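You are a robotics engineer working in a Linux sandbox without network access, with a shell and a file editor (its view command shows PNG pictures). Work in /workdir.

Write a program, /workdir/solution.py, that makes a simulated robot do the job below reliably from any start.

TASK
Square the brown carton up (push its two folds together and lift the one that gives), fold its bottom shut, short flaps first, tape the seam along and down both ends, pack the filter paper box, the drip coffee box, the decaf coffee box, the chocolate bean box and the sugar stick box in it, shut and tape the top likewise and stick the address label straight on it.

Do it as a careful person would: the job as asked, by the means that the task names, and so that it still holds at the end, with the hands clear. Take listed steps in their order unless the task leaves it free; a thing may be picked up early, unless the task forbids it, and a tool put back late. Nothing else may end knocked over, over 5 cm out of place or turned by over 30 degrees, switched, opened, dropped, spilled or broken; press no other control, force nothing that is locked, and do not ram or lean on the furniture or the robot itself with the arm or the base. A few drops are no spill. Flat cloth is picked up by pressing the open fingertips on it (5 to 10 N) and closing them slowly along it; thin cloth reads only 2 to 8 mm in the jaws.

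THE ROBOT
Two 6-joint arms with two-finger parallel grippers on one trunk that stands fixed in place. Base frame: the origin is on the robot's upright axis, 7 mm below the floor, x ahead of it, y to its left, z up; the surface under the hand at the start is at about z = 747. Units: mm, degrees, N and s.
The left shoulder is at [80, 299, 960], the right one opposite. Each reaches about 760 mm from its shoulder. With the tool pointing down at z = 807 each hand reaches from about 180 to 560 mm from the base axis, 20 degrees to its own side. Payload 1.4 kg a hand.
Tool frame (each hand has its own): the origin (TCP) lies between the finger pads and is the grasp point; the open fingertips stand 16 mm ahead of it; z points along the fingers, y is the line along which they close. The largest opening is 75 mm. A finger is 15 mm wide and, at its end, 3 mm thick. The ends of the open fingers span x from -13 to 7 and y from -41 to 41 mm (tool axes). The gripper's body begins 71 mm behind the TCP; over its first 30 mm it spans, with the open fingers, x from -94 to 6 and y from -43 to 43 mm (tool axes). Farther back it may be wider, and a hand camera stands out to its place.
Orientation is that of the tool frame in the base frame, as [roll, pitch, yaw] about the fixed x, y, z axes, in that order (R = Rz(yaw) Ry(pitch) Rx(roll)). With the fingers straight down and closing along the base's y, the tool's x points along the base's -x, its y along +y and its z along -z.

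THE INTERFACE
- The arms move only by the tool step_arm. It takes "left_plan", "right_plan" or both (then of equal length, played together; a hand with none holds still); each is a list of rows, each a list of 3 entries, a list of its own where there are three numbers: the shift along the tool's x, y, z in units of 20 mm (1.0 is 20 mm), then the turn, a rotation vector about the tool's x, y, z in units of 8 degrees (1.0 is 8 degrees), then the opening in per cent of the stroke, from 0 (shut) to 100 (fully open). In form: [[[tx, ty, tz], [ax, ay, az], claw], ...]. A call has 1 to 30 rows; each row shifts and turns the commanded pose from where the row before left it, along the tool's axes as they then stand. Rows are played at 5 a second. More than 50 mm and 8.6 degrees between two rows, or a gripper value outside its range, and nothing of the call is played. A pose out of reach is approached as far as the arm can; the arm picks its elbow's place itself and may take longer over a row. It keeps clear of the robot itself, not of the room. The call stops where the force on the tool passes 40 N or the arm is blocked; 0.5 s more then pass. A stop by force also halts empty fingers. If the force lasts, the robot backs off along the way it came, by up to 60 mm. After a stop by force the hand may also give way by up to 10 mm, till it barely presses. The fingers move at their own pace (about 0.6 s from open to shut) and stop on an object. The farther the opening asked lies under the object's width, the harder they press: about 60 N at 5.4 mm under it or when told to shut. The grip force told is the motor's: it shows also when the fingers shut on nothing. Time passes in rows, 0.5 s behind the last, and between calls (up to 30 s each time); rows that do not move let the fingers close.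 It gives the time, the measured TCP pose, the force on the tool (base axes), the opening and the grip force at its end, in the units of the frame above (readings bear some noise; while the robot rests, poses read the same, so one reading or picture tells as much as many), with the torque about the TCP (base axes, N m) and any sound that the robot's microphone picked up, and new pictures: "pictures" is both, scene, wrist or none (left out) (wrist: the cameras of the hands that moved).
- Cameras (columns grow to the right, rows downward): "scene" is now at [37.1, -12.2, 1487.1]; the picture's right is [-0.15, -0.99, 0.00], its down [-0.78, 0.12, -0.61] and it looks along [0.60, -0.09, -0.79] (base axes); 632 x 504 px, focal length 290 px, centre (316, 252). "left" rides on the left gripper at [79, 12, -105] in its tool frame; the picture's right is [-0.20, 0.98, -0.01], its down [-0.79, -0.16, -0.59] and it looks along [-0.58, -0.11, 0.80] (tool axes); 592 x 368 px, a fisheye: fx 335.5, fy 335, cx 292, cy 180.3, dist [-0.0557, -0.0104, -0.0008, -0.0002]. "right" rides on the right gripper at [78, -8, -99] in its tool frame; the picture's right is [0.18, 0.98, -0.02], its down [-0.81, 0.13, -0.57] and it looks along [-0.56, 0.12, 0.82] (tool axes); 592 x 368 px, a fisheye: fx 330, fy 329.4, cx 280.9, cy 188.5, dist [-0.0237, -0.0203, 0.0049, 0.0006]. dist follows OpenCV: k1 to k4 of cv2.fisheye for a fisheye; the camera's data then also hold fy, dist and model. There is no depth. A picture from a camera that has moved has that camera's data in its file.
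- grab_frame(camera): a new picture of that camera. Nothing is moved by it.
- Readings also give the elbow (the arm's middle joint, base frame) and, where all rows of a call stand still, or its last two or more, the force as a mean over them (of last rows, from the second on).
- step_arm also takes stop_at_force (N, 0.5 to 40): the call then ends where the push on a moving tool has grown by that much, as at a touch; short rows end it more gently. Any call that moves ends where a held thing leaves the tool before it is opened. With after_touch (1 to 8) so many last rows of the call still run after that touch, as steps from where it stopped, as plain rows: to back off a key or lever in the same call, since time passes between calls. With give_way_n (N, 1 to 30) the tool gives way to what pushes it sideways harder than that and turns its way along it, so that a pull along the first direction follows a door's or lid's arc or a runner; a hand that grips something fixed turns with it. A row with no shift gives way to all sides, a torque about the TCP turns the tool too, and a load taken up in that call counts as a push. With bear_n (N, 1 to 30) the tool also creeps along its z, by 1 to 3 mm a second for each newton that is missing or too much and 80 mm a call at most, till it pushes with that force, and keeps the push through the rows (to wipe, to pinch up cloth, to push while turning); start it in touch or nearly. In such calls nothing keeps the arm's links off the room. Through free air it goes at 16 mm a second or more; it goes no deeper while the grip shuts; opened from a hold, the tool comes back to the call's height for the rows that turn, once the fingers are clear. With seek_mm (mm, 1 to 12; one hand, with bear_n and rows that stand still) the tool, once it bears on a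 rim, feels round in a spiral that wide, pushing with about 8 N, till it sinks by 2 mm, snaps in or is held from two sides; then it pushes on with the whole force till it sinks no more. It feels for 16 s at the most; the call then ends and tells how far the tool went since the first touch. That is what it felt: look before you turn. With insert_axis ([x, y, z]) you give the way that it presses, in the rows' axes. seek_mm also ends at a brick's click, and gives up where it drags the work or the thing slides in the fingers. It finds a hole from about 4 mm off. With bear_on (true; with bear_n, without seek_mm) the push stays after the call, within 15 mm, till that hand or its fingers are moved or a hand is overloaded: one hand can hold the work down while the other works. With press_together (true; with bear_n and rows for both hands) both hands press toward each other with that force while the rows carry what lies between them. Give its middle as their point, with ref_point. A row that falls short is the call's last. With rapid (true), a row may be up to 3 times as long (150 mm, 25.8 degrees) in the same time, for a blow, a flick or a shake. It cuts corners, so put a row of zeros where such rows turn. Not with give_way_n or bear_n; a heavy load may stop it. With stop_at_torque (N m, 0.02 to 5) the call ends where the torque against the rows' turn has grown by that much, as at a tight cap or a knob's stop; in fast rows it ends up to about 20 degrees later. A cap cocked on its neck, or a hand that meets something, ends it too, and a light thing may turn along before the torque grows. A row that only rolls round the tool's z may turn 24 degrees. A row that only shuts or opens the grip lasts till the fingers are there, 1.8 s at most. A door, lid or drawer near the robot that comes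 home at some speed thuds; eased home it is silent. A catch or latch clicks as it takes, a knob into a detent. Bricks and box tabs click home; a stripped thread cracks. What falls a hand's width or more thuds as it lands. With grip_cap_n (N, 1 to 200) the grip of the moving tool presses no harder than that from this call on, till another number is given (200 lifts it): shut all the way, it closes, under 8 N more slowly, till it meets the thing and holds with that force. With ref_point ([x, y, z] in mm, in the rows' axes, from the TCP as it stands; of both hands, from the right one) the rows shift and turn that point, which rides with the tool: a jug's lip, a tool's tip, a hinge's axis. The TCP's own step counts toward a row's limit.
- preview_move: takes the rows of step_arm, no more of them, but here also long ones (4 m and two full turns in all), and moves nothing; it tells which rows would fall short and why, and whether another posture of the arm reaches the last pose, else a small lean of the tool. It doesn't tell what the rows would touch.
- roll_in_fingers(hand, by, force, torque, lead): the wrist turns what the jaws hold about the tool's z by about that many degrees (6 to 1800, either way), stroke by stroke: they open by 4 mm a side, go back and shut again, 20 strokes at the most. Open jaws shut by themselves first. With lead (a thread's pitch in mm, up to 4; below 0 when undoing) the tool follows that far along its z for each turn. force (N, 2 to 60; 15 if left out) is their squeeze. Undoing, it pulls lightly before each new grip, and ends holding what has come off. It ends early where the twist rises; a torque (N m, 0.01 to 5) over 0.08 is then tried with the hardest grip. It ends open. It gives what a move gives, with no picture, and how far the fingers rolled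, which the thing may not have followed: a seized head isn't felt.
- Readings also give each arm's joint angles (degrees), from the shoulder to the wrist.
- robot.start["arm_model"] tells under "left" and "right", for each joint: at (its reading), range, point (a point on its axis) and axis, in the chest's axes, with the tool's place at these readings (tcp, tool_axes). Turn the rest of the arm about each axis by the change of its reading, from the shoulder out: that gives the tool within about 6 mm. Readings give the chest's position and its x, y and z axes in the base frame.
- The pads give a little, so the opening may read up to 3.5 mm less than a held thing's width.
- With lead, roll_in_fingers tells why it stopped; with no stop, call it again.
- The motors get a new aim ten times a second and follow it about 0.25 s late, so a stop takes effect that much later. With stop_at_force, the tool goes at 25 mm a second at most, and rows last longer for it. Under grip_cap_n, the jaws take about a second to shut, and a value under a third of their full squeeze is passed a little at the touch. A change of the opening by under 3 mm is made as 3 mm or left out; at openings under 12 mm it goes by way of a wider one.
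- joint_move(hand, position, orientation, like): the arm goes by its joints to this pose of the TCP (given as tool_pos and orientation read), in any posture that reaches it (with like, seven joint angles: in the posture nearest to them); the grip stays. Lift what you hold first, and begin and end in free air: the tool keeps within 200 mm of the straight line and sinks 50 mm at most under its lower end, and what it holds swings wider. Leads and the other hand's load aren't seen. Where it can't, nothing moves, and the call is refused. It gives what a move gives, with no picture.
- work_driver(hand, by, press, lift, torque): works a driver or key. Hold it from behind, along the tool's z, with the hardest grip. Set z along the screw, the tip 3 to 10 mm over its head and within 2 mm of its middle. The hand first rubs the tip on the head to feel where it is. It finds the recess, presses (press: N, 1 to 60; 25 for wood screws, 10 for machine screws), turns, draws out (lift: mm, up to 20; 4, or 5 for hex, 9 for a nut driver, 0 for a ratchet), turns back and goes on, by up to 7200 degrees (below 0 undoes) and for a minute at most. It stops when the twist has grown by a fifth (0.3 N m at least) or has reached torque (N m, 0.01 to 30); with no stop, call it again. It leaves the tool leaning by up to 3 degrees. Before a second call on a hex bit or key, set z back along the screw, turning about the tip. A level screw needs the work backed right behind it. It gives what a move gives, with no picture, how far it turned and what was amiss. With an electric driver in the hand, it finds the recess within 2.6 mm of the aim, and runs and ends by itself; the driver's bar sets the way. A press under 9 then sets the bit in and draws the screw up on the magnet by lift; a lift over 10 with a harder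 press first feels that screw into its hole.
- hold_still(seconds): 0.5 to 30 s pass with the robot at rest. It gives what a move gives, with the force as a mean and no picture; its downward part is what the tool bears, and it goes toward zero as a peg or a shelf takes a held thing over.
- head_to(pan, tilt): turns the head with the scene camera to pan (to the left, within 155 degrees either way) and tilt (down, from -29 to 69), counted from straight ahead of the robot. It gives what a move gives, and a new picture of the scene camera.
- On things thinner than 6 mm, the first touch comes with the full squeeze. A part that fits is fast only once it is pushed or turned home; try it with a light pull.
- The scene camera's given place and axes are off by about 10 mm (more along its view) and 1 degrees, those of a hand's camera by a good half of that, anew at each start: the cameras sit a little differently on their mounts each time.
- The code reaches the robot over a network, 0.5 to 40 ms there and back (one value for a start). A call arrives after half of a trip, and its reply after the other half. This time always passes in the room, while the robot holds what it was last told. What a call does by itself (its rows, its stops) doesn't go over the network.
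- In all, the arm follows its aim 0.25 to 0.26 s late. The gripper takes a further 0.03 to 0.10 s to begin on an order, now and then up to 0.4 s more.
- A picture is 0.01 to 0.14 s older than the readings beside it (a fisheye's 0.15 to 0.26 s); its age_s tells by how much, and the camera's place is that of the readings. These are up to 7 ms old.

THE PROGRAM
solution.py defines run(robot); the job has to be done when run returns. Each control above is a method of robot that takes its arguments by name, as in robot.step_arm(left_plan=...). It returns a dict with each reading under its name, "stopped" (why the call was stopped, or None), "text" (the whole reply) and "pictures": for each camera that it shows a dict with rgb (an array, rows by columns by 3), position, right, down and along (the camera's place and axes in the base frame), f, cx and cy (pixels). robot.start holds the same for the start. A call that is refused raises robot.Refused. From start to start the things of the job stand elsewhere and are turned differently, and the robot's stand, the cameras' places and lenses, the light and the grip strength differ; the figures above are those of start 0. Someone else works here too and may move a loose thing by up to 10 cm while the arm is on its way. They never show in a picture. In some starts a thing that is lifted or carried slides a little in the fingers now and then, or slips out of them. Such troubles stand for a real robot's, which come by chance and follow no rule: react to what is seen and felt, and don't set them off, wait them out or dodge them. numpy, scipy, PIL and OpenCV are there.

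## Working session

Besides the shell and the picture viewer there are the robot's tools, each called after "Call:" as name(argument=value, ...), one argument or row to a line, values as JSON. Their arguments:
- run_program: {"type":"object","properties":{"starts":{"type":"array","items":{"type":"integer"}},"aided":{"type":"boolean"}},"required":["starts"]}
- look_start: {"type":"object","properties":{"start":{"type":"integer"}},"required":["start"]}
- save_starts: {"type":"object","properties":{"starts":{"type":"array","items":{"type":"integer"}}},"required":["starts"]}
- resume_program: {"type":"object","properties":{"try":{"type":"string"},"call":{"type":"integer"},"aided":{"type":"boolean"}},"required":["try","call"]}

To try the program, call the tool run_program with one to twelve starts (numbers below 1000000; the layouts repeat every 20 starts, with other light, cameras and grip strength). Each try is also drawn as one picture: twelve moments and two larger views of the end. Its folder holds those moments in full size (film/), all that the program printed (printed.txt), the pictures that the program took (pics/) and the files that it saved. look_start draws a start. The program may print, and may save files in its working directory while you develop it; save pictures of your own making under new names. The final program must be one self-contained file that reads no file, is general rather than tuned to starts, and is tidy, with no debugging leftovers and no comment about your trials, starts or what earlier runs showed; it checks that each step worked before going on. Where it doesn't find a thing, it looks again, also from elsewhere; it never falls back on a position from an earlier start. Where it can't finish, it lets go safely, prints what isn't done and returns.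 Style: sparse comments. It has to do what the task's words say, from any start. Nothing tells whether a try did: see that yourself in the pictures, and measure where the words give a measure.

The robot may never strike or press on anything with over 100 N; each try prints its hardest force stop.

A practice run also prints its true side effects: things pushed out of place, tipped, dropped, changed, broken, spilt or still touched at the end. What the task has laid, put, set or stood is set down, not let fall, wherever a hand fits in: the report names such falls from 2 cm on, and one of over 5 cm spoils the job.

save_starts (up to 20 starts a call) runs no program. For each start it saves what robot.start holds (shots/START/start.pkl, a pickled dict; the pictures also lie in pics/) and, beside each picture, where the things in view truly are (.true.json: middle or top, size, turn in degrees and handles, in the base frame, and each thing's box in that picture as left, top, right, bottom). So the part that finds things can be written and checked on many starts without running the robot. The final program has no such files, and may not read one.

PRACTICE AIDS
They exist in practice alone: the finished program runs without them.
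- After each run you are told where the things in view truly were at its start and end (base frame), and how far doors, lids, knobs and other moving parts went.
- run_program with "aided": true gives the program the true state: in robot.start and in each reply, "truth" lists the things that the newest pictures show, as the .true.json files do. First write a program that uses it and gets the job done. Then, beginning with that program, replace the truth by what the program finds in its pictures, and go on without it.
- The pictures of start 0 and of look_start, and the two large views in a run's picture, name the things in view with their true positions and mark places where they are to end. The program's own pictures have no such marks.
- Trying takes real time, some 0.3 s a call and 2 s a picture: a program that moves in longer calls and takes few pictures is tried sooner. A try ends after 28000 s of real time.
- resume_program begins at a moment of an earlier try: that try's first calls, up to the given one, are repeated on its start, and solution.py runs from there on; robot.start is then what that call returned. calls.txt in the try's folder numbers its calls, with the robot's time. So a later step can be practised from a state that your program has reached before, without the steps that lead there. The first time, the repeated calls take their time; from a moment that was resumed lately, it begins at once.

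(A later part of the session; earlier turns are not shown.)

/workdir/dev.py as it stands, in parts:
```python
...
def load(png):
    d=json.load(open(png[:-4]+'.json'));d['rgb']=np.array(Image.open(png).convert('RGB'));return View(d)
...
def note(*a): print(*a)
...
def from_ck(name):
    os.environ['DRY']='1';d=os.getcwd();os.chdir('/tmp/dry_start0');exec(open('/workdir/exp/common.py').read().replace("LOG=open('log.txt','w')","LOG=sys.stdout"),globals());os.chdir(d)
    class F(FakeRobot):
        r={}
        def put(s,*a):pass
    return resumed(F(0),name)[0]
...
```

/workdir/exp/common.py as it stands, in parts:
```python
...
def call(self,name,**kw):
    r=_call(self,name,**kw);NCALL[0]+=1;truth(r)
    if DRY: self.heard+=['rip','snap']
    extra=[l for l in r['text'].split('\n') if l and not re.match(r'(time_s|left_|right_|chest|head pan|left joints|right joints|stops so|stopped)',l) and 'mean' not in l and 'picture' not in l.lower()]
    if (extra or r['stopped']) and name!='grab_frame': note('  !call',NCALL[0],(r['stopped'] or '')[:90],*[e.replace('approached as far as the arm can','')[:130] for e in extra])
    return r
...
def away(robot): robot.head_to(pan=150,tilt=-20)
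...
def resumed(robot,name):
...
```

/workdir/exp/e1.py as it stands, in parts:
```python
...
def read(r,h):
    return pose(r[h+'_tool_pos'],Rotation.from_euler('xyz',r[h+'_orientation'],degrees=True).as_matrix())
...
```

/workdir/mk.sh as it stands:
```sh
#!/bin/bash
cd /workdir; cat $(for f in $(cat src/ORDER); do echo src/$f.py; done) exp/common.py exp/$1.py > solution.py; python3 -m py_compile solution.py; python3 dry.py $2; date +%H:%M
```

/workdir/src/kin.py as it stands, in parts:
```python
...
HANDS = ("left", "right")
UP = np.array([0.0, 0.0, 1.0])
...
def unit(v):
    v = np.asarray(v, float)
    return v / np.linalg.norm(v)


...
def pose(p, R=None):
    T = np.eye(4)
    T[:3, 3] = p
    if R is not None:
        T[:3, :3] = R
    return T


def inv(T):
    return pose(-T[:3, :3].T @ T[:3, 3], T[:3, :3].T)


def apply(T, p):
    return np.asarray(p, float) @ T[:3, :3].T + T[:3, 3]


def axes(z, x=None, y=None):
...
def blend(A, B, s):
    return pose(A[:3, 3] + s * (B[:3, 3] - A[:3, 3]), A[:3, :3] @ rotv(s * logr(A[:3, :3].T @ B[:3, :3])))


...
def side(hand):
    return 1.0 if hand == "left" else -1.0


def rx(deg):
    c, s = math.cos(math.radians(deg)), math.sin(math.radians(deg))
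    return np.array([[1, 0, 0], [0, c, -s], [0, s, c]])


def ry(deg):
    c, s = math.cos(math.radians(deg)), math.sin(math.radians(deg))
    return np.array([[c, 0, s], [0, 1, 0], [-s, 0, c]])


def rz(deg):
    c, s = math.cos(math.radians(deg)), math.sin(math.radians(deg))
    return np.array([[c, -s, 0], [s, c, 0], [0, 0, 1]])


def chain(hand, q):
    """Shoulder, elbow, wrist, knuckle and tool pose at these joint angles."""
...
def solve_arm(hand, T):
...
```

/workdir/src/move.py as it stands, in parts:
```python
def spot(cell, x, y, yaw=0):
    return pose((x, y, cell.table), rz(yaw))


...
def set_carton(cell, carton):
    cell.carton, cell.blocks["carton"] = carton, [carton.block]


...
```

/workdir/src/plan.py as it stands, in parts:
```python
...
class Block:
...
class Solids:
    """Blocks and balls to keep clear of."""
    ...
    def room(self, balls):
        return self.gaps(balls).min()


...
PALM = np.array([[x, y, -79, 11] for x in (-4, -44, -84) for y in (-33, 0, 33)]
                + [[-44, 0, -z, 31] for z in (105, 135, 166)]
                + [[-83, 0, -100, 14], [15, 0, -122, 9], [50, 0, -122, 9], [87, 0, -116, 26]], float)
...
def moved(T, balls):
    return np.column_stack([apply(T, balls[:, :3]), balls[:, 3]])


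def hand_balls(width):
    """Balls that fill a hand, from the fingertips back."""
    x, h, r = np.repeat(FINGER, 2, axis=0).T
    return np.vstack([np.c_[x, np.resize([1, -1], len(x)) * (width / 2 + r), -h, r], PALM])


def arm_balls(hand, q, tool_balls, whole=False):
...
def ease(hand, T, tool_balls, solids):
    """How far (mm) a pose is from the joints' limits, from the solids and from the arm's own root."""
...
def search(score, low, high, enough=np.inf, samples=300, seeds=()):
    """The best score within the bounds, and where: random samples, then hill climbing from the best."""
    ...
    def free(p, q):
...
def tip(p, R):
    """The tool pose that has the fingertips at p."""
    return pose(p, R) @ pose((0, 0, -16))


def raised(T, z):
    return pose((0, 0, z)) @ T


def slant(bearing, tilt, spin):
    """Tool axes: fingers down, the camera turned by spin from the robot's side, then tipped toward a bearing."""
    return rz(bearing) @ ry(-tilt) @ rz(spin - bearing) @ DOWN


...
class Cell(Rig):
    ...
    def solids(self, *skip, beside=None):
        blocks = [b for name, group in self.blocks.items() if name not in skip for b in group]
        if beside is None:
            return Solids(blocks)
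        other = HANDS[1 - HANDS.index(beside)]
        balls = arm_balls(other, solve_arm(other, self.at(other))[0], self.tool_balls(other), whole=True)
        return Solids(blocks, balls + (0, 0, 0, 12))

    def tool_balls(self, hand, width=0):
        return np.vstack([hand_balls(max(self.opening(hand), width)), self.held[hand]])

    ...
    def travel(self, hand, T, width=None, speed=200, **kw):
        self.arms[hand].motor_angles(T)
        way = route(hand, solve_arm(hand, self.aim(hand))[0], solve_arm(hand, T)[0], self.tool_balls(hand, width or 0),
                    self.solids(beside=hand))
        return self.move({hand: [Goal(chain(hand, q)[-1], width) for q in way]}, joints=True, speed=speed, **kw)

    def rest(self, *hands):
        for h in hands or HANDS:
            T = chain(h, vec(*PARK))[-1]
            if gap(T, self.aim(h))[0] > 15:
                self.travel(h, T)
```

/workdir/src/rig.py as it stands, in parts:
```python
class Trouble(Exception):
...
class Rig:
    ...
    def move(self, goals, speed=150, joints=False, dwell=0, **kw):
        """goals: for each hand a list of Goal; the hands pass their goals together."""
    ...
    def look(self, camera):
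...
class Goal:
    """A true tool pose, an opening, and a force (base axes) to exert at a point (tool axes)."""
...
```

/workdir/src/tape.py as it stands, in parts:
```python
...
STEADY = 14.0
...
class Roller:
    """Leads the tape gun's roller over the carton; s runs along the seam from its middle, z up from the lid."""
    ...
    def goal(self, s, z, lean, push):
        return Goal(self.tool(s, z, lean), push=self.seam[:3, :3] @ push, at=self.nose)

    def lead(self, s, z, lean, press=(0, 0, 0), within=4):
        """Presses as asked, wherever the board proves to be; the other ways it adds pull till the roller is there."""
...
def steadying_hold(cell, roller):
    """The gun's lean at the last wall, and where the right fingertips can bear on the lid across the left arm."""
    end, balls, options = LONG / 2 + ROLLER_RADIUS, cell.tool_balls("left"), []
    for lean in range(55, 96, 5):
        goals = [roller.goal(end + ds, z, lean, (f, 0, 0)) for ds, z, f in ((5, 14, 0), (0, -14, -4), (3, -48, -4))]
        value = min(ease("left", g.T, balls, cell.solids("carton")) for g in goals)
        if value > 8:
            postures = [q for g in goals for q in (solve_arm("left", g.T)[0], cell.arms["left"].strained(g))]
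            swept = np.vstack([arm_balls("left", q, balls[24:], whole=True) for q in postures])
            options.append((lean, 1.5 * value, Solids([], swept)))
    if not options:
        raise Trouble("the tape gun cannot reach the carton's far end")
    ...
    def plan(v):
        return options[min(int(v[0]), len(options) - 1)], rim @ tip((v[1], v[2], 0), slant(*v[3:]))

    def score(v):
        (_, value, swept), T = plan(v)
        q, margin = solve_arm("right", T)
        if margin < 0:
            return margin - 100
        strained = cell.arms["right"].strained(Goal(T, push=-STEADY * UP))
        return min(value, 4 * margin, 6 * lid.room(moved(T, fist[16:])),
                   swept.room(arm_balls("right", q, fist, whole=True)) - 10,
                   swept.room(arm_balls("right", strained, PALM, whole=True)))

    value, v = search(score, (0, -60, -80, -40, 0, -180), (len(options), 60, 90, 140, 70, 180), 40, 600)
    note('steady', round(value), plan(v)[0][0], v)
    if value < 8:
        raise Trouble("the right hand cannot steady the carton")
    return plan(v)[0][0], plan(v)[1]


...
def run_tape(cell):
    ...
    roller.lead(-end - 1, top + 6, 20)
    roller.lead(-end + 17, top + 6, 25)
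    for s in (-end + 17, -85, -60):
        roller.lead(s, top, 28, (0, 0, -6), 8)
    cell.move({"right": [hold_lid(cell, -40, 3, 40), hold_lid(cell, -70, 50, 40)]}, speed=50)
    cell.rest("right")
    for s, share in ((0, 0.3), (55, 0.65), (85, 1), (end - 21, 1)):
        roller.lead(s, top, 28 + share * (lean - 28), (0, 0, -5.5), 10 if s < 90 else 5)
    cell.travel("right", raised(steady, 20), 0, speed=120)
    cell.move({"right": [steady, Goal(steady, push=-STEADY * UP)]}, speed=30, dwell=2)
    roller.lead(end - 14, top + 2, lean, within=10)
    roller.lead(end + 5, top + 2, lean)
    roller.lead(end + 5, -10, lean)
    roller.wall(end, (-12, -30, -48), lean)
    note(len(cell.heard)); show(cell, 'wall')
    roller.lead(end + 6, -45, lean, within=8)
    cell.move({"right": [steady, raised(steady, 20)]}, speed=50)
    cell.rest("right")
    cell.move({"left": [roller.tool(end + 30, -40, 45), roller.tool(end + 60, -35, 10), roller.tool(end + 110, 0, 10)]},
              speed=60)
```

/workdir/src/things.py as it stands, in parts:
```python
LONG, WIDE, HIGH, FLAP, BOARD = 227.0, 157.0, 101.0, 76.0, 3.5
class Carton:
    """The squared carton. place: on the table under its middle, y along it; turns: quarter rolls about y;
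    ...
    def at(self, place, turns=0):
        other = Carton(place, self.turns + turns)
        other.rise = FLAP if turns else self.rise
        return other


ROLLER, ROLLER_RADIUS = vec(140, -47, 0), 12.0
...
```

Call:
resume_program(
  try="054_start0",
  call=135,
)

```text
start 0: the program ran to its end; ended at 323 s after 263 calls; force stops 0; side effects: mo gun is still touched; picture: runs/055_start0/film.png
truly, at the start (base frame, mm): brown carton middle [436.0, 54.0, 748.0], turned -94.0 degrees; filter paper box middle [618.0, 102.0, 761.0], turned 123.0 degrees; brown carton inside top [392.0, 57.0, 825.0], turned -94.0 degrees; drip coffee box middle [556.0, 224.0, 767.0], turned -10.0 degrees; decaf coffee box middle [620.0, 367.0, 767.0], turned 90.0 degrees; chocolate bean box middle [439.0, 298.0, 764.0], turned 178.0 degrees; sugar stick box middle [324.0, 360.0, 762.0], turned 8.0 degrees; address label middle [374.0, -428.0, 822.0], turned -94.0 degrees; brown carton back bottom flap middle [338.0, -90.0, 758.0], turned to 0.0 degrees (shut 90.0, open 0.0); brown carton front bottom flap middle [348.0, 60.0, 748.0], turned to 0.0 degrees (shut 90.0, open 0.0); brown carton back wall middle [427.0, -95.0, 758.0], turned to 178.0 degrees (shut 90.0, open 0.0); brown carton left bottom flap middle [354.0, 95.0, 755.0], turned to 0.0 degrees (shut 90.0, open 0.0); brown carton left wall middle [439.0, 89.0, 755.0], turned to 2.0 degrees (shut 90.0, open 0.0); brown carton back top flap middle [516.0, -101.0, 758.0], turned to 0.0 degrees (shut 90.0, open 0.0); brown carton front top flap middle [525.0, 49.0, 748.0], turned to 0.0 degrees (shut 90.0, open 0.0); brown carton left top flap middle [523.0, 84.0, 755.0], turned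 to 0.0 degrees (shut 90.0, open 0.0)
truly, at the end (base frame, mm): brown carton middle [387.0, 130.0, 873.0], turned -89.0 degrees; brown carton inside top [463.0, 131.0, 918.0], turned -89.0 degrees; chocolate bean box middle [439.0, 298.0, 764.0], turned 178.0 degrees; address label middle [374.0, -428.0, 822.0], turned -94.0 degrees; brown carton front bottom flap middle [425.0, 130.0, 924.0], turned to 90.4 degrees (shut 90.0, open 0.0); brown carton back bottom flap middle [502.0, 125.0, 924.0], turned to 90.1 degrees (shut 90.0, open 0.0); red tape gun middle [460.0, -119.0, 970.0], turned 92.0 degrees; brown carton front top flap middle [387.0, 130.0, 784.0], turned to 0.9 degrees (shut 90.0, open 0.0); brown carton left wall middle [462.0, 239.0, 873.0], turned to 87.4 degrees (shut 90.0, open 0.0); brown carton right top flap middle [465.0, 16.0, 788.0], turned to 0.4 degrees (shut 90.0, open 0.0); label feeder middle [407.0, -430.0, 784.0], turned -94.0 degrees; carton leaflet middle [790.0, -43.0, 879.0], turned -94.0 degrees
truly, parts that move: brown carton back bottom flap turns from 90 (shut) to 0 (open) degrees: 0 at the start, 0 to 90.2 on the way, 90.1 at the end; brown carton front bottom flap turns from 90 (shut) to 0 (open) degrees: 0 at the start, 0 to 90.4 on the way, 90.4 at the end; brown carton back wall turns from 90 (shut) to 0 (open) degrees: 178 at the start, 92.6 to 178 on the way, 92.6 at the end; brown carton left bottom flap turns from 90 (shut) to 0 (open) degrees: 0 at the start, 0 to 93.6 on the way, 93.5 at the end; brown carton left wall turns from 90 (shut) to 0 (open) degrees: 2 at the start, 2 to 87.4 on the way, 87.4 at the end; brown carton back top flap turns from 90 (shut) to 0 (open) degrees: 0 at the start, 0 to 0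 on the way, 0 at the end; brown carton front top flap turns from 90 (shut) to 0 (open) degrees: 0 at the start, 0 to 1.3 on the way, 0.9 at the end; brown carton left top flap turns from 90 (shut) to 0 (open) degrees: 0 at the start, 0 to 0 on the way, 0 at the end
```

```bash
cd /workdir && ./L 1 400
```

```text
runs/055_start0
-22 right hand would fall short: row 15, 16, 17, 18, 19, 20 (row 15: the arm would meet the other arm; short by 5.0 mm and 1.0 degrees; no clear posture reaches the last pose from here)
-32 left hand would fall short: row 12 (row 12: the arm would meet the other arm; short by 4.0 mm and 2.0 degrees; another posture of the arm reaches the last pose)
8 every row is in reach
```

```bash
cd /workdir && cat > an13.py <<'E'
from dev import *
import re,collections
A,out=pickle.load(open('ck/preview.pkl','rb'))
names=['f']*32+['palm']*9+['w105','w135','w166','edge','br15','br50','cam','mot52','mot76','fo0','fo1','fo2','fo3','fo4','up0','up1','up2','up3','up4','up5']
def cl(T,s,w=(22,0)):
    B=[arm_balls(h,solve_arm(h,blend(A[h],T[h],s))[0],hand_balls(k),True) for h,k in zip(HANDS,w)]
    D=cdist(B[0][:,:3],B[1][:,:3])-B[0][:,3:]-B[1][:,3]
    i,j=np.unravel_index(D.argmin(),D.shape);return D.min(),names[i],names[j]
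hit=collections.defaultdict(list);free=collections.defaultdict(list)
for T,t in out:
    m=[int(k) for k in re.findall(r'row (\d+): the arm would meet the other arm',t)]
    if m: c=cl(T,min(m)/24);hit[c[1:]].append(round(c[0]))
    elif 'every row' in t: c=min(cl(T,s) for s in np.linspace(0,1,9));free[c[1:]].append(round(c[0]))
print(cl(out[0][0],0))
for k in sorted(set(hit)|set(free)): print(k,'hit',sorted(hit[k])[-6:],'free',sorted(free[k])[:5])
print(collections.Counter(re.sub(r'[\d., ]+',' ',t)[:90] for T,t in out).most_common(8))
E
python3 an13.py
```

```text
(np.float64(56.01599777295891), 'fo4', 'fo2')
('cam', 'br50') hit [] free [-17]
('cam', 'f') hit [-4] free [-28, -25, 6, 14, 23]
('cam', 'palm') hit [-13, 5, 6, 21, 26] free [8, 13, 15, 16]
('cam', 'w166') hit [] free [14]
('f', 'palm') hit [] free [2]
('fo0', 'up1') hit [] free [-3, 8]
('fo0', 'up2') hit [3] free [10, 11]
('fo1', 'palm') hit [] free [20]
('fo2', 'cam') hit [] free [-26]
('fo2', 'fo2') hit [8] free []
('fo2', 'fo3') hit [5] free []
('fo3', 'cam') hit [-8, -8, -6, 0, 13, 23] free [-32, -12, -5, 7, 16]
('fo3', 'fo1') hit [] free [-32, 4]
('fo3', 'fo2') hit [] free [-7, 10]
('fo3', 'fo3') hit [20] free []
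('fo3', 'up0') hit [] free [12, 24]
('fo4', 'cam') hit [-12, 3, 6, 11, 11] free [-27, -19, -15, 2, 17]
('fo4', 'fo0') hit [32, 34] free [-28, -10, 6]
('fo4', 'fo1') hit [29, 29, 29, 30, 30, 30] free [-17, -16, -12, 3, 3]
('fo4', 'fo2') hit [25, 27, 27, 29, 29, 29] free [-21, -5, 1, 8, 8]
('fo4', 'fo3') hit [10, 11, 12, 14, 18] free [-23, -22, 16, 17]
('fo4', 'palm') hit [26] free []
('fo4', 'w166') hit [25, 28] free [2, 24, 24]
('mot76', 'fo3') hit [] free [-6, 2, 15]
('mot76', 'up0') hit [-2, 3, 4, 9] free [-22, -17, -5, 0, 1]
('mot76', 'up1') hit [-14, -7, -6, -5, -4, -4] free [-30, -9, -9, -4, -2]
('mot76', 'up2') hit [-11, -5, -2] free [-10, -10, -10, -2, 1]
('mot76', 'up3') hit [-9, -9] free [-32, -21, 12, 14]
('up0', 'cam') hit [21, 21, 22, 25, 26, 26] free [-15, -11, -9, 1, 3]
('up0', 'w166') hit [] free [-12, -3, 2, 9, 9]
('up1', 'cam') hit [4, 4, 4, 5, 15, 16] free [-37, -25, -9, -4, -3]
('up2', 'cam') hit [] free [7, 10, 17, 22]
[('every row is in reach', 145), ('right hand would fall short: row (row : the arm would meet the other arm; short by mm and ', 56), ('left hand would fall short: row (row : the arm would meet the other arm; short by mm and d', 53), ("left hand would fall short: row (row : the arm would meet the robot's body; short by mm an", 6)]
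```

```bash
cd /workdir && python3 - <<'E'
s=open('an13.py').read()
a=s.index('def cl(');
s=s[:a]+'''def cl(T,s,mv,w=(22,0)):
    B=[arm_balls(h,solve_arm(h,blend(A[h],T[h],s*(h==mv)))[0],hand_balls(k),True) for h,k in zip(HANDS,w)]
    D=cdist(B[0][:,:3],B[1][:,:3])-B[0][:,3:]-B[1][:,3]
    i,j=np.unravel_index(D.argmin(),D.shape);return D.min(),names[i],names[j]
hit=collections.defaultdict(list);free=collections.defaultdict(list)
for T,t in out:
  for h in HANDS:
    l=[x for x in t.split('\\n') if x.startswith(h)]
    m=[int(k) for k in re.findall(r'row (\\d+): the arm would meet the other arm',''.join(l))]
    if m: c=cl(T,(min(m)-.5)/24,h);hit[c[1:]].append(round(c[0]))
    elif not l: c=min(cl(T,s,h) for s in np.linspace(0,1,13));free[c[1:]].append(round(c[0]))
for k in sorted(set(hit)|set(free)):
    if hit[k] or min(free[k])<15: print(k,'hit',len(hit[k]),sorted(hit[k])[:2],sorted(hit[k])[-4:],'free',sorted(free[k])[:5])
'''
open('an13.py','w').write(s)
E
python3 an13.py
```

```text
('cam', 'f') hit 2 [-20, 25] [-20, 25] free [-32, 6, 13, 15, 16]
('cam', 'palm') hit 0 [] [] free [-19, -12, -11, 14, 28]
('fo0', 'up2') hit 1 [-1] [-1] free [-2, 1, 12]
('fo2', 'cam') hit 0 [] [] free [-47, -22, 13, 13]
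('fo2', 'fo2') hit 0 [] [] free [-5]
('fo2', 'fo3') hit 0 [] [] free [10]
('fo3', 'cam') hit 4 [-36, 0] [-36, 0, 9, 18] free [-37, -32, -31, -31, -28]
('fo3', 'fo1') hit 0 [] [] free [-11]
('fo3', 'fo2') hit 1 [24] [24] free [-5, -2, 6, 10, 12]
('fo3', 'fo3') hit 0 [] [] free [12, 19, 28, 40]
('fo3', 'up0') hit 1 [56] [56] free [33, 33]
('fo4', 'cam') hit 5 [-32, -23] [-23, -19, -14, -8] free [-23, 7, 32, 43]
('fo4', 'fo0') hit 0 [] [] free [-7, -3]
('fo4', 'fo1') hit 25 [4, 19] [39, 42, 42, 51] free [8, 8, 14, 17, 18]
('fo4', 'fo2') hit 14 [-15, 11] [41, 42, 44, 45] free [-4, -2, 1, 8, 8]
('fo4', 'fo3') hit 6 [4, 11] [17, 17, 27, 28] free [-33, -25, -12, -9, -4]
('fo4', 'w166') hit 6 [-7, 6] [13, 16, 33, 39] free [5, 10, 24, 25, 29]
('mot76', 'up0') hit 4 [4, 8] [4, 8, 11, 22] free [-15, -7, 6, 9, 16]
('mot76', 'up1') hit 6 [-20, -18] [-18, 0, 1, 2] free [-35, -17, -14, -12, -5]
('mot76', 'up2') hit 2 [-9, 2] [-9, 2] free [-33, -20, -12, -9, -5]
('mot76', 'up3') hit 2 [-13, -9] [-13, -9] free [-21, -17, 1, 6, 8]
('up0', 'br50') hit 1 [5] [5] free []
('up0', 'cam') hit 19 [-10, -6] [45, 53, 53, 57] free [-60, -23, -14, -8, -7]
('up1', 'cam') hit 13 [-15, -14] [15, 16, 25, 39] free [-45, -20, -13, -10, -2]
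('up2', 'cam') hit 0 [] [] free [-26, 8, 10, 29, 40]
```

```bash
cd /workdir && python3 - <<'E'
s=open('an13.py').read()
a=s.index('def cl(');
s=s[:a]+'''def cl(T,S,w=(22,0)):
    B=[arm_balls(h,solve_arm(h,blend(A[h],T[h],S[h]))[0],hand_balls(k),True) for h,k in zip(HANDS,w)]
    D=cdist(B[0][:,:3],B[1][:,:3])-B[0][:,3:]-B[1][:,3]
    i,j=np.unravel_index(D.argmin(),D.shape);return D.min(),names[i],names[j]
for h in HANDS:
  o=HANDS[1-HANDS.index(h)]
  for nm,f in (('0',lambda s:0),('s',lambda s:s),('1',lambda s:1)):
    hit=[];free=[]
    for T,t in out:
        l=[x for x in t.split('\\n') if x.startswith(h)]
        m=[int(k) for k in re.findall(r'row (\\d+): the arm would meet the other arm',''.join(l))]
        if m: s=(min(m)-.5)/24;hit.append(cl(T,{h:s,o:f(s)})[0])
        elif 'every' in t: free.append(min(cl(T,{h:s,o:f(s)})[0] for s in np.linspace(0,1,13)))
    print(h,nm,np.percentile(hit,(5,25,50,75,95)).round(),np.percentile(free,(1,5,25)).round())
print([t for T,t in out if t.count('would fall')>1][:3])
'''
open('an13.py','w').write(s)
E
python3 an13.py
```

```text
left 0 [-15.   8.  29.  39.  52.] [-19. -12.  10.]
left s [-8.  5. 16. 28. 32.] [-32. -27.  -6.]
left 1 [-30.  -7.   4.  16.  30.] [-35. -30. -11.]
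right 0 [-20.  -5.   8.  23.  39.] [-35. -23.   8.]
right s [-10.   2.  10.  22.  30.] [-32. -27.  -6.]
right 1 [-19.  -2.   9.  18.  34.] [-32. -28.  -9.]
['left hand would fall short: row 21, 22 (row 21: the arm would meet the other arm; short by 4.0 mm and 4.0 degrees; no clear posture reaches the last pose from here; it does with the tool turned by [1.0, -4.0, -14.0] degrees about the base axes)\nright hand would fall short: row 21 (row 21: the arm would meet the other arm; short by 5.0 mm and 2.0 degrees; no clear posture reaches the last pose from here; it does with the tool turned by [9.0, 4.0, 11.0] degrees about the base axes)', "left hand would fall short: row 14, 15, 16, 17, 18, 19 (row 14: the arm would meet the robot's body; short by 6.0 mm and 1.0 degrees; no clear posture reaches the last pose from here; it does with the tool turned by [14.0, 26.0, 4.0] degrees about the base axes)\nright hand would fall short: row 22, 23, 24 (row 22: the arm would meet the other arm; short by 3.0 mm and 1.0 degrees; no clear posture reaches the last pose from here)", 'left hand would fall short: row 14 (row 14: the arm would meet the other arm; short by 4.0 mm and 1.0 degrees; another posture of the arm reaches the last pose)\nright hand would fall short: row 14 (row 14: the arm would meet the other arm; short by 6.0 mm and 4.0 degrees; no clear posture reaches the last pose from here)']
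```

```bash
cd /workdir && cat > an14.py <<'E'
from dev import *
import re
A,out=pickle.load(open('ck/preview.pkl','rb'))
def frames(h,q):
    sh,el,wr,kn,T=chain(h,q);P=rz(-side(h)*q[0])
    return np.array([pose(sh,P@ry(q[1])),pose(el,P@ry(q[1]+q[2])),pose(wr,P@ry(q[1]+q[2]+q[3])),T])
caps=[(0,[0,0,0,0,0,264,44]),(1,[-60,0,50,-60,0,245,36]),(1,[0,0,0,-60,0,50,44]),(2,[-76,0,63,0,0,63,34]),(3,[-44,0,-100,-44,0,-166,31]),(3,[-80,0,-75,-10,0,-75,30]),(3,[40,0,-120,87,0,-116,26]),(3,[-30,0,-50,0,0,5,12])]
link=np.array([c[0] for c in caps]);x0=np.array([c[1] for c in caps],float)
F=[];kind=[];grp=[]
for n,(T,t) in enumerate(out):
    m=[int(k) for k in re.findall(r'row (\d+): the arm would meet the other arm',t)]
    o=[int(k) for k in re.findall(r'row (\d+): ',t)]
    end=(min(o)-2)/24 if o else 1
    S=[(s,0) for s in np.linspace(0,end,9)[1:]]+([((min(m)-.7)/24,1)] if m and min(m)==min(o) else [])
    for s,k in S: F.append([frames(h,solve_arm(h,blend(A[h],T[h],s))[0])[link] for h in HANDS]);kind.append(k);grp.append(n)
F=np.array(F);kind=np.array(kind,bool)
def clear(x):
    x=x.reshape(-1,7)
    a=np.einsum('nhcij,cj->nhci',F[...,:3,:3],x[:,:3])+F[...,:3,3];d=np.einsum('nhcij,cj->nhci',F[...,:3,:3],x[:,3:6]-x[:,:3])
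    p,u,q,v=a[:,0,:,None],d[:,0,:,None],a[:,1,None],d[:,1,None];dot=lambda a,b:(a*b).sum(-1)
    r=p-q;aa,e,f,c,b=dot(u,u),dot(v,v),dot(v,r),dot(u,r),dot(u,v)
    s=np.clip((b*f-c*e)/(aa*e-b*b+1e-6),0,1);t=np.clip((b*s+f)/e,0,1);s=np.clip((b*t-c)/aa,0,1)
    return (np.linalg.norm(r+u*s[...,None]-v*t[...,None],axis=-1)-x[:,6,None]-x[:,6]).reshape(len(F),-1)
def res(x):
    c=clear(x).min(1);return np.r_[c[kind],np.minimum(c[~kind],0),0.06*(x-x0.ravel())]
best=None;dice=np.random.default_rng(0)
for k in range(3):
    r=least_squares(res,x0.ravel()+dice.normal(0,8*(k>0),x0.size),loss='soft_l1',f_scale=3,max_nfev=25)
    if best is None or r.cost<best.cost: best=r
    print(r.cost)
print(best.x.reshape(-1,7).round());C=clear(best.x);c=C.min(1)
print(np.percentile(c[kind],(2,10,50,90,98)).round(),np.percentile(c[~kind],(0,.5,1,3)).round())
import collections;print(collections.Counter(divmod(int(i),len(caps)) for i in C[kind].argmin(1)))
E
time python3 an14.py
```

```text
2348.663617040471
2012.476122078305
2282.2976557723355
[[ -35.   62.    2.   31.   32.  303.    9.]
 [ -61.   23.   25.  -46.   28.  252.   10.]
 [ -21.   17.  -66. -112.   81.   19.   -6.]
 [ -85.  -77.   18.   -1.   18.   29.   17.]
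 [ -41.    8. -123.    8.  -85. -116.   -1.]
 [ -75.   -2.  -76.  -11.    9.  -79.   22.]
 [  24.  -18. -164.  125.  -38. -152.   -6.]
 [ -33.  -11.  -44.   -7.    1.    2.   14.]]
[-4. -1.  3. 15. 29.] [-14.  -4.  -4.  -2.]
Counter({(2, 1): 37, (0, 6): 31, (3, 0): 16, (1, 6): 10, (2, 3): 7, (0, 4): 6, (1, 4): 2})
real	1m31.997s
user	1m24.560s
sys	0m13.239s
```

```bash
cd /workdir && python3 - <<'E'
s=open('an13.py').read()
a=s.index('for h in HANDS:\n  o=');
s=s[:a]+'''k=0;st=collections.defaultdict(lambda:[0,0])
for T,t in out:
    if 'body' in t: continue
    rows={h:[int(x) for m in re.findall(h+r' hand would fall short: row ([\\d, ]+)',t) for x in m.split(',')] for h in HANDS}
    C=[cl(T,{h:i/24 for h in HANDS}) for i in range(1,25)]
    for i,c in enumerate(C):
        f=any(i+1 in r for r in rows.values());e=st[int(c[0]//10*10)];e[0]+=f;e[1]+=1
        if f: break
    if any(rows.values()) and k<16:
        k+=1;i=min(sum(rows.values(),[]))
        print(''.join('B' if all(i in r for r in rows.values()) else 'L' if i in rows['left'] else 'R' if i in rows['right'] else '.' for i in range(1,25)),[round(c[0]) for c in C[3::4]],C[i-1][1:])
print(sorted(st.items()))
'''
open('an13.py','w').write(s)
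E
python3 an13.py
```

```text
..............RRRRRR.... [52, 34, 16, 0, -13, -22] ('up1', 'cam')
...........L............ [45, 21, 3, -10, -16, -32] ('up0', 'cam')
....................LLLL [60, 48, 29, 10, -7, -22] ('mot76', 'up2')
..........R............. [52, 34, 17, 3, -7, -12] ('up0', 'cam')
..............LL........ [50, 41, 33, 23, 0, -22] ('fo4', 'fo1')
............RRRRRRRRRRRR [48, 27, 8, -7, -18, -25] ('up0', 'cam')
.......................R [54, 40, 30, 23, 7, -8] ('fo3', 'cam')
....................L... [54, 51, 46, 41, 31, 20] ('fo4', 'w166')
................RRRRRRRR [54, 40, 32, 15, 4, 8] ('fo4', 'cam')
........RRRRRRRRRRRRRRRR [42, 16, -3, -12, -17, -23] ('up0', 'cam')
..............R......... [51, 42, 31, 15, -2, -23] ('fo4', 'fo2')
................R....... [54, 48, 22, -6, -20, -33] ('cam', 'palm')
........R............... [45, 32, 18, 4, -11, -27] ('fo4', 'fo2')
..................RRRRRR [56, 42, 30, 21, 15, 14] ('up0', 'cam')
...........RRRRRRRRRRRRR [49, 39, 29, 18, 8, -2] ('fo4', 'fo1')
....................L... [57, 46, 42, 44, 30, 14] ('fo4', 'palm')
[(-40, [0, 13]), (-30, [0, 40]), (-20, [7, 86]), (-10, [18, 174]), (0, [25, 356]), (10, [21, 579]), (20, [34, 766]), (30, [4, 850]), (40, [0, 968]), (50, [0, 1226]), (60, [0, 176]), (70, [0, 15])]
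```

```bash
cd /workdir
cat > an14.py <<'E'
from dev import *
from multiprocessing import Pool
c=from_ck('h1')
def f(p):
    set_carton(c,Carton(spot(c,*p[:3]),p[3]));roller=Roller(c);cell=c
    end, balls, options = LONG / 2 + ROLLER_RADIUS, cell.tool_balls("left"), []
    for lean in range(55, 101, 5):
        goals = [roller.goal(end + ds, z, lean, (f, 0, 0)) for ds, z, f in ((-21,14,0),(5, 14, 0), (0, -14, -5), (3, -48, -5))]
        value = min(ease("left", g.T, balls, cell.solids("carton")) for g in goals)
        if value > 8:
            swept = np.vstack([arm_balls("left", cell.arms["left"].strained(g), PALM, whole=True) for g in goals])
            real = np.vstack([arm_balls("left", solve_arm("left", g.T)[0], balls[24:], whole=True) for g in goals])
            options.append((lean, 3 * value, Solids([], swept),Solids([],real)))
    if not options: return p,None
    rim, fist = cell.carton.rim, hand_balls(0)
    lid = Solids([Block(raised(rim, -50), (WIDE, LONG, 100))])
    def terms(v):
        (_, value, swept,real), T = options[min(int(v[0]), len(options) - 1)], rim @ tip((v[1], v[2], 0), slant(*v[3:]))
        q, margin = solve_arm("right", T)
        if margin < 0: return [margin - 100]
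        strained = cell.arms["right"].strained(Goal(T, push=-14 * UP))
        return [value, 10 * margin, 10 * lid.room(moved(T, fist[16:])),real.room(arm_balls("right", q, fist, whole=True))+15,swept.room(arm_balls("right", q, PALM, whole=True)),swept.room(arm_balls("right", strained, PALM, whole=True))]
    value, v = search(lambda v:min(terms(v)), (0, -60, -80, -40, 0, -180), (len(options), 60, 95, 140, 70, 180), 70, 1500)
    return p,round(value),options[min(int(v[0]), len(options) - 1)][0],v[1:].round(),np.round(terms(v))
for r in Pool(2).map(f,[(x,y,yaw,t) for t in (1,3) for x,y,yaw in ((459,131,1),(455,135,-1),(455,135,-6),(455,160,-3),(455,110,-6),(430,135,-6),(480,150,-6),(430,110,-12),(455,135,-12))]): print(*r)
E
time python3 an14.py
```

```text
(459, 131, 1, 1) 45 95 [  3. -45.  18.  33. -18.] [ 53. 209. 362.  45.  61.  45.]
(455, 135, -1, 1) 48 100 [ -5. -39.  30.  33.  -6.] [108. 228. 362.  48.  65.  48.]
(455, 135, -6, 1) 47 100 [-21. -41.  35.  38.  -1.] [ 66. 398. 331.  47.  58.  47.]
(455, 160, -3, 1) 37 100 [-11. -41.  84.  30. 151.] [111. 203. 317.  37.  53.  37.]
(455, 110, -6, 1) 51 100 [-40. -42.  77.  24. 167.] [ 65.  70. 274.  51.  60.  51.]
(430, 135, -6, 1) 27 85 [-47. -44.  48.  42.  24.] [ 41. 619. 311.  49.  39.  27.]
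(480, 150, -6, 1) 45 100 [-31. -23.  57.  41.  17.] [127. 291. 308.  46.  62.  45.]
(430, 110, -12, 1) 15 80 [-37. -65.  38.  47.  35.] [ 26. 684. 297.  41.  30.  15.]
(455, 135, -12, 1) 18 80 [-58. -64.  33.  41.   8.] [ 58. 565. 326.  30.  33.  18.]
(459, 131, 1, 3) 43 85 [-31. -19.  64.  32.  13.] [ 45. 281. 356.  43.  57.  43.]
(455, 135, -1, 3) 45 90 [-24. -29.  51.  27.   2.] [ 58. 251. 362.  45.  60.  45.]
(455, 135, -6, 3) 44 90 [-34. -52.  46.  28.  12.] [ 44. 380. 389.  45.  54.  44.]
(455, 160, -3, 3) 38 95 [ 11. -48.  29.  32. -12.] [ 52. 245. 366.  39.  55.  38.]
(455, 110, -6, 3) 31 90 [-34. -47.  91.  18. 164.] [ 31.  83. 320.  46.  55.  46.]
(430, 135, -6, 3) 12 70 [ -7. -42.  31.  45.   2.] [ 26. 692. 286.  13.  24.  12.]
(480, 150, -6, 3) 42 95 [ -8. -47.  36.  31.  -1.] [ 52. 232. 372.  42.  58.  42.]
(430, 110, -12, 3) 4 55 [ 60. -68.  89.  49.  79.] [ 66. 538. 272.   4.  13.   4.]
(455, 135, -12, 3) 3 65 [-44. -49.  25.  32. -33.] [ 27. 261. 338.   5.  19.   3.]
real	0m5.974s
user	0m11.399s
sys	0m0.075s
```

```bash
cd /workdir && python3 - <<'E'
s=open('src/tape.py').read()
a=s.index('    for lean in range(55, 96');b=s.index('    if not options')
s=s[:a]+'''    for lean in range(60, 101, 5):
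        goals = [roller.goal(end + ds, z, lean, (f, 0, 0))
                 for ds, z, f in ((-21, 14, 0), (5, 14, 0), (0, -14, -5), (3, -48, -5))]
        value = min(ease("left", g.T, balls, cell.solids("carton")) for g in goals)
        if value > 8:
            real = [arm_balls("left", solve_arm("left", g.T)[0], balls[24:], whole=True) for g in goals]
            told = [arm_balls("left", cell.arms["left"].strained(g), PALM, whole=True) for g in goals]
            options.append((lean, 3 * value, Solids([], np.vstack(real)), Solids([], np.vstack(told))))
'''+s[b:]
s=s.replace('(_, value, swept), T = plan(v)','(_, value, real, told), T = plan(v)')
a=s.index('        strained = cell.arms["right"]');b=s.index("    note('steady'")
s=s[:a]+'''        pressing = cell.arms["right"].strained(Goal(T, push=-STEADY * UP))
        return min(value, 10 * margin, 10 * lid.room(moved(T, fist[16:])),
                   real.room(arm_balls("right", q, fist, whole=True)) + 15,
                   *(told.room(arm_balls("right", p, PALM, whole=True)) for p in (q, pressing)))

    value, v = search(score, (0, -60, -80, -40, 0, -180), (len(options), 60, 90, 140, 70, 180), 50, 1500)
'''+s[b:]
s=s.replace('if value < 8:\n        raise Trouble("the right hand cannot steady','if value < 30:\n        raise Trouble("the right hand cannot steady')
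s=s.replace('''    cell.travel("right", raised(steady, 20), 0, speed=120)
    cell.move({"right": [steady, Goal(steady, push=-STEADY * UP)]}, speed=30, dwell=2)
    roller.lead(end - 14, top + 2, lean, within=10)
''','''    roller.lead(end - 21, top + 2, lean, within=10)
    cell.travel("right", raised(steady, 20), 0, speed=120)
    cell.move({"right": [steady, Goal(steady, push=-STEADY * UP)]}, speed=30, dwell=2)
''')
open('src/tape.py','w').write(s)
E
./mk.sh e36
```

```text
steady 41 100 [ 8.7 -9.3  0.9 52.3 40.5 -5.4]
50
CK h2 dry_start0 call 147
{'name': 'red tape gun', 'centre': [351.0, -21.0, 1169.0], 'size': [307.0, 125.0, 58.0], 'yaw': -3.0, 'tilt': 83, 'foot_top_z': [1067.0, 1272.0], 'handles': [[256.0, -19.0, 1177.0]]} [ 468. -283.  776
CK h3 dry_start0 call 166
CK h4 dry_start0 call 171
hug left 17 [256.1 -19.3]
hug right 17 [126.4 -26.8]
CK h5 dry_start0 call 179
stand left 8 [ 2.2 68.2 20.6]
CK h6 dry_start0 call 194
CK h6 dry_start0 call 194
dry ok
03:30
```

Call:
resume_program(
  try="052_start0",
  call=113,
  aided=true,
)

```text
start 0: the program ran to its end; ended at 457 s after 98 calls; force stops 0; side effects: none; picture: runs/056_start0/film.png
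truly, at the start (base frame, mm): brown carton middle [436.0, 54.0, 748.0], turned -94.0 degrees; filter paper box middle [618.0, 102.0, 761.0], turned 123.0 degrees; brown carton inside top [392.0, 57.0, 825.0], turned -94.0 degrees; drip coffee box middle [556.0, 224.0, 767.0], turned -10.0 degrees; decaf coffee box middle [620.0, 367.0, 767.0], turned 90.0 degrees; chocolate bean box middle [439.0, 298.0, 764.0], turned 178.0 degrees; sugar stick box middle [324.0, 360.0, 762.0], turned 8.0 degrees; address label middle [374.0, -428.0, 822.0], turned -94.0 degrees; brown carton back bottom flap middle [338.0, -90.0, 758.0], turned to 0.0 degrees (shut 90.0, open 0.0); brown carton front bottom flap middle [348.0, 60.0, 748.0], turned to 0.0 degrees (shut 90.0, open 0.0); brown carton back wall middle [427.0, -95.0, 758.0], turned to 178.0 degrees (shut 90.0, open 0.0); brown carton left bottom flap middle [354.0, 95.0, 755.0], turned to 0.0 degrees (shut 90.0, open 0.0); brown carton left wall middle [439.0, 89.0, 755.0], turned to 2.0 degrees (shut 90.0, open 0.0); brown carton back top flap middle [516.0, -101.0, 758.0], turned to 0.0 degrees (shut 90.0, open 0.0); brown carton front top flap middle [525.0, 49.0, 748.0], turned to 0.0 degrees (shut 90.0, open 0.0); brown carton left top flap middle [523.0, 84.0, 755.0], turned to 0.0 degrees (shut 90.0, open 0.0)
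truly, at the end (base frame, mm): brown carton middle [526.0, 54.0, 799.0], turned -93.0 degrees; filter paper box middle [623.0, 99.0, 761.0], turned 122.0 degrees; address label middle [374.0, -428.0, 822.0], turned -94.0 degrees; brown carton front top flap middle [526.0, 54.0, 888.0], turned to 0.1 degrees (shut 90.0, open 0.0); brown carton back wall middle [372.0, 57.0, 799.0], turned to 92.6 degrees (shut 90.0, open 0.0); label feeder middle [407.0, -430.0, 784.0], turned -94.0 degrees; brown carton right top flap middle [443.0, -56.0, 884.0], turned to 0.9 degrees (shut 90.0, open 0.0); brown carton back bottom flap middle [410.0, 55.0, 748.0], turned to 90.0 degrees (shut 90.0, open 0.0); brown carton right wall middle [442.0, -56.0, 799.0], turned to 87.4 degrees (shut 90.0, open 0.0); brown carton right bottom flap middle [443.0, -18.0, 753.0], turned to 90.2 degrees (shut 90.0, open 0.0); red tape gun middle [473.0, -285.0, 776.0], turned 5.0 degrees; roast sample tin middle [350.0, -766.0, 778.0], turned -94.0 degrees; carton leaflet middle [790.0, -43.0, 879.0], turned -94.0 degrees; roast sample tin middle [345.0, -841.0, 778.0], turned -94.0 degrees; riser knob middle [437.0, -821.0, 756.0], turned -94.0 degrees
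truly, parts that move: brown carton back bottom flap turns from 90 (shut) to 0 (open) degrees: 0 at the start, 0 to 90.1 on the way, 90 at the end; brown carton front bottom flap turns from 90 (shut) to 0 (open) degrees: 0 at the start, 0 to 90.4 on the way, 90.3 at the end; brown carton back wall turns from 90 (shut) to 0 (open) degrees: 178 at the start, 92.6 to 178 on the way, 92.6 at the end; brown carton left bottom flap turns from 90 (shut) to 0 (open) degrees: 0 at the start, 0 to 93.6 on the way, 90.9 at the end; brown carton left wall turns from 90 (shut) to 0 (open) degrees: 2 at the start, 2 to 87.4 on the way, 87.4 at the end; brown carton back top flap turns from 90 (shut) to 0 (open) degrees: 0 at the start, 0 to 1.3 on the way, 1.2 at the end; brown carton front top flap turns from 90 (shut) to 0 (open) degrees: 0 at the start, 0 to 1.3 on the way, 0.1 at the end; brown carton left top flap turns from 90 (shut) to 0 (open) degrees: 0 at the start, -0.5 to 1.5 on the way, -0.5 at the end
```

```bash
cd /workdir && ./L 1 190 | sed -n '/^(104/,$p'; ./L | grep -o rip | wc -l
```

```text
(104.5, 12.0) [-1. -3. -0.] [ 0.7 -0.5  0. ] [-2.  0. -3.] [-1.  3.  2.]
(104.5, 14.0) [ 2. -4.  5.] [ 0.7 -0.5  0. ] [-2.  0. -4.] [ 0. -0. -4.]
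(130.5, 14.0) [ 2. -3.  5.] [ 0.7 -0.5  0. ] [-2.  0. -4.] [-2.  4. -4.]
(130.5, 14.0) [ 2. -2.  1.] [ 0.2 -0.1 -0.3] [-2.  0. -4.] [-1.  2. -3.]
(130.5, -10) [ 1. -2.  2.] [ 0.2 -0.1 -0.3] [-2.  0. -4.] [-2.  4. -2.]
  !call 141  heard: rip
(125.5, -12) [-1. -3. -4.] [ 0.  -0.1 -0.3] [-2.  0. -4.] [-0. -4. -4.]
  !call 142  heard: rip
(125.5, -30) [ 0. -2.  2.] [ 0.  -0.1 -0.3] [-3.  0. -4.] [-2. -2. -3.]
  !call 143  heard: rip
(125.5, -48) [ 0. -2.  3.] [ 0.  -0.1 -0.3] [-3.  0. -4.] [-1. -2. -2.]
16
wall t=326 l[463 -207 864] e[-2 0 4] F[-1 -2 -2] o22 r[441 123 927] e[-3 0 -6] F[1 0 15] o0  C[388 130 873] y-89 t90 bbf=90 bw=93 fbf=90 lbf=93 rbf=93 
(131.5, -45) [ 1. -1.  2.] [ 0.  -0.1 -0.3] [-3.  0. -4.] [-1.  4. -4.]
  !call 149  heard: snap
CK h2 056_start0 call 149
no pair ['', ' inside', ' left wall', ' left bottom flap', ' front bottom flap', ' front top flap', ' back bottom flap']
{'name': 'red tape gun', 'centre': [473.0, -285.0, 776.0], 'size': [307.0, 125.0, 58.0], 'yaw': 5.0, 'tilt': 0, 'foot_top_z': [747.0, 805.0], 'handles': [[382.0, -311.0, 776.0]]} [ 468. -283
CK h3 056_start0 call 178
no pair ['', ' inside', ' left wall', ' right wall', ' right top flap', ' left bottom flap', ' right bottom flap', ' front bottom flap', ' back bottom flap', ' front top flap']
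CK h4 056_start0 call 184
hug left 17 [256.1 -19.3]
hug right 17 [126.4 -26.8]
carton [493.5  59. ] 5.0 off [18.  -7.3] 1
r2 t=421 l[475 214 877] e[-1 1 -2] F[-3 -2 1] o50 r[501 -81 871] e[0 1 -1] F[-4 2 1] o50  C[497  58 902] y-85 t180 bbf=90 bw=93 fbf=90 lbf=92 rbf=91 
CK h5 056_start0 call 193
stand left 10 [21.9 76.3 15.1]
pinch t=443 l[376 161 846] e[1 0 3] F[1 1 -1] o8  C[504  56 902] y-86 t180 bbf=90 bw=93 fbf=90 lbf=92 
half t=446 l[393 167 933] e[2 -2 -2] F[-1 1 -1] o3  C[513  52 894] y-91 t135 bbf=90 bw=93 fbf=90 lbf=92 
up t=450 l[448 176 913] e[7 -1 7] F[3 0 8] o3  C[518  54 821] y-93 t98 bbf=90 bw=93 fbf=90 lbf=91 
carton [445.   59.5] -3.0 off [25.  -5.5] -3
r3 t=454 l[440 177 953] e[-1 1 -2] F[-3 1 -2] o24 r[288 -460 959] e[-2 1 -1] F[1 -1 1] o50  C[526  54 799] y-93 t90 bw=93 fbf=90 lbf=91 
CK h6 056_start0 call 210
16
```

```bash
cd /workdir
sed -n '/^def carton_frame/,$p' old/exp/common.py | grep -n "^def" ; sed -n '/^def short_goal/,/^def [a-m]/p' old/exp/common.py | head -40; cat old/exp/e18.py old/exp/e21.py
```

```text
1:def carton_frame():
5:def away(robot): robot.head_to(pan=150,tilt=-20)
6:def checkpoint(R,name,**extra):
11:def resumed(robot,name):
21:def true_carton(R):
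27:def hug_turn(R,K,goal,ends,F=6,width=50):
39:def square_up(R,C):
60:def flapnow(R,end,names): return [truth(R.last).get('brown carton %s %s flap'%(h,end),{}).get('now') for h in names]
61:def short_goal(F,h,a,f=0,r=55):
65:def long_goal(F,h,a,f=0,r=55):
69:def near_goal(F,a,f=0,r=58):
72:def far_goal(F,a,f=0,r=58):
75:def hold_goal(F,y,z,width,f=0,x=0): return Goal(F@tip((x,y,z),axes(rx(-50)@vec(0,0,-1),x=(0,1,0))),width,push=vec(0,0,-f))
76:def names(R): note([n for n in truth(R.last) if 'carton' not in n and 'box' not in n])
77:def attach(robot,name,n,hands=HANDS):
81:def endgoal(F,h,y,z,width,tilt,push=(0,0,0),x=0):
84:def gstate(R,h,H,tag):
def short_goal(F,h,a,f=0,r=55):
    s=side(h);tilt=np.interp(a,(0,110,170),(55,35,12))
    p=vec(0,s*111,-2)+rx(s*a)@vec(0,s*6,r)
    return Goal(F@tip(p,ry(-12)@axes(rx(-s*tilt)@vec(0,0,-1),x=(0,s,0))),push=f*F[:3,:3]@rx(s*a)@vec(0,-s,0))
def long_goal(F,h,a,f=0,r=55):
def run(robot):
    R,x=resumed(robot,'fl1');z0=table_z()
    F=pose((432,2,z0+177),rz(-1))
    def at(h,a,f=0,r=55):
        s=side(h);tilt=np.interp(a,(0,110,170),(55,35,12))
        p=vec(0,s*111,-2)+rx(s*a)@vec(0,s*6,r)
        return Goal(F@tip(p,ry(-12)@axes(rx(-s*tilt)@vec(0,0,-1),x=(0,s,0))),push=f*F[:3,:3]@rx(s*a)@vec(0,-s,0))
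    def do(*A,**kw): R.move({h:[at(h,*a) for a in A] for h in HANDS},pictures='scene',**kw)
    for a in (90,120,140,160,170):
        B={h:arm_balls(h,solve_arm(h,at(h,a).T)[0],hand_balls(0)) for h in HANDS};note(a,round(room(B['left'],[Balls(B['right'])])),[round(solve_arm(h,at(h,a).T)[1]) for h in HANDS])
    do((50,0),(70,3),(90,4),speed=60,dwell=2);show(R,'90')
    for a in (110,125,140,155,170): do((a,5),speed=40,dwell=2);show(R,str(a))
    do((150,3),(120,1),(90,0),(50,0),speed=60,dwell=2);show(R,'back')
    checkpoint(R,'fl2')
    away(robot)
def near_goal(F,a,f=0,r=58):
    p=vec(-76,0,2)+ry(a)@vec(-3,0,r)
    return Goal(F@tip(p,ry(-np.interp(a,(0,90),(65,60)))@DOWN),60,push=f*F[:3,:3]@ry(a)@vec(1,0,0))
def far_goal(F,a,f=0,r=58):
    p=vec(76,0,2)+ry(-a)@vec(5,-5,r)
    return Goal(F@tip(p,ry(np.interp(a,(0,90),(-8,15)))@axes(rx(-50)@vec(0,0,-1),x=(0,1,0))),0,push=f*F[:3,:3]@ry(-a)@vec(-1,0,0))
def run(robot):
    R,x=resumed(robot,'fl2');z0=table_z()
    F=pose((430,-1,z0+177),rz(-1))
    body=Block(F@pose((0,0,-50)),(WIDE,LONG,254))
    fn={'left':far_goal,'right':near_goal}
    def do(*A,**kw): R.move({h:[fn[h](F,*a) for a in A] for h in HANDS},pictures='scene',**kw)
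    for a in (-20,0,45,90):
        B={h:arm_balls(h,solve_arm(h,fn[h](F,a).T)[0],hand_balls(fn[h](F,a).width)) for h in HANDS};note(a,round(room(B['left'],[Balls(B['right'])])),[round(solve_arm(h,fn[h](F,a).T)[1]) for h in HANDS],round(room(B['right'],[PLATE])))
    R.move({h:short_goal(F,h,-25) for h in HANDS})
    for h in HANDS: travel(R,h,fn[h](F,-20).T,blocks()+[body],fn[h](F,0).width)
    for a in ((0,0),(10,3),(25,5),(45,5),(70,5),(90,5)): do(a,speed=40,dwell=2);show(R,str(a))
    do((92,6),dwell=25);show(R,'held')
    do((70,2),(45,),(20,),speed=60,dwell=2);show(R,'back')
    for h in HANDS: home(R,h,blocks()+[body])
    R.call('grab_frame',camera='scene')
    checkpoint(R,'fl3')
    away(robot)
```

```bash
cd /workdir && cat > exp/e37.py <<'E'
def run(robot):
    R,x=resumed(robot,'h6');R.rest()
    L=pose((400,30,1150),axes((0.5,-0.3,-0.8),x=(-0.3,-1,0)))
    R.travel('left',L,56)
    out=[]
    for frm in ((210,0,0),(60,-230,-30),(60,230,-30)):
        best=(-1e9,)
        for spin in range(0,360,10):
          for t in ((0,0,-40),(0,40,-40),(0,-40,-40),(0,0,-90),(0,0,10)):
            z=unit(apply(L,t)-apply(L,frm));T=pose(apply(L,frm),axes(z,x=np.cross(z,UP))@rz(spin)@rx(15))@inv(R.arms['right'].mount)
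            e=ease('right',T,hand_balls(75),R.solids(beside='right'))
            if e>best[0]: best=(e,T)
        note(frm,best[0])
        if best[0]>3: R.travel('right',best[1],75);out.append((R.look('right').__dict__,R.at('left')))
    R.rest('right');R.call('head_to',pan=0,tilt=45);out.append((R.look('scene').__dict__,R.at('left')))
    pickle.dump(out,open('/workdir/ck/hand.pkl','wb'))
    away(robot)
E
./mk.sh e37
```

```text
(60, 230, -30) 36.72681339823363
dry ok
03:36
```

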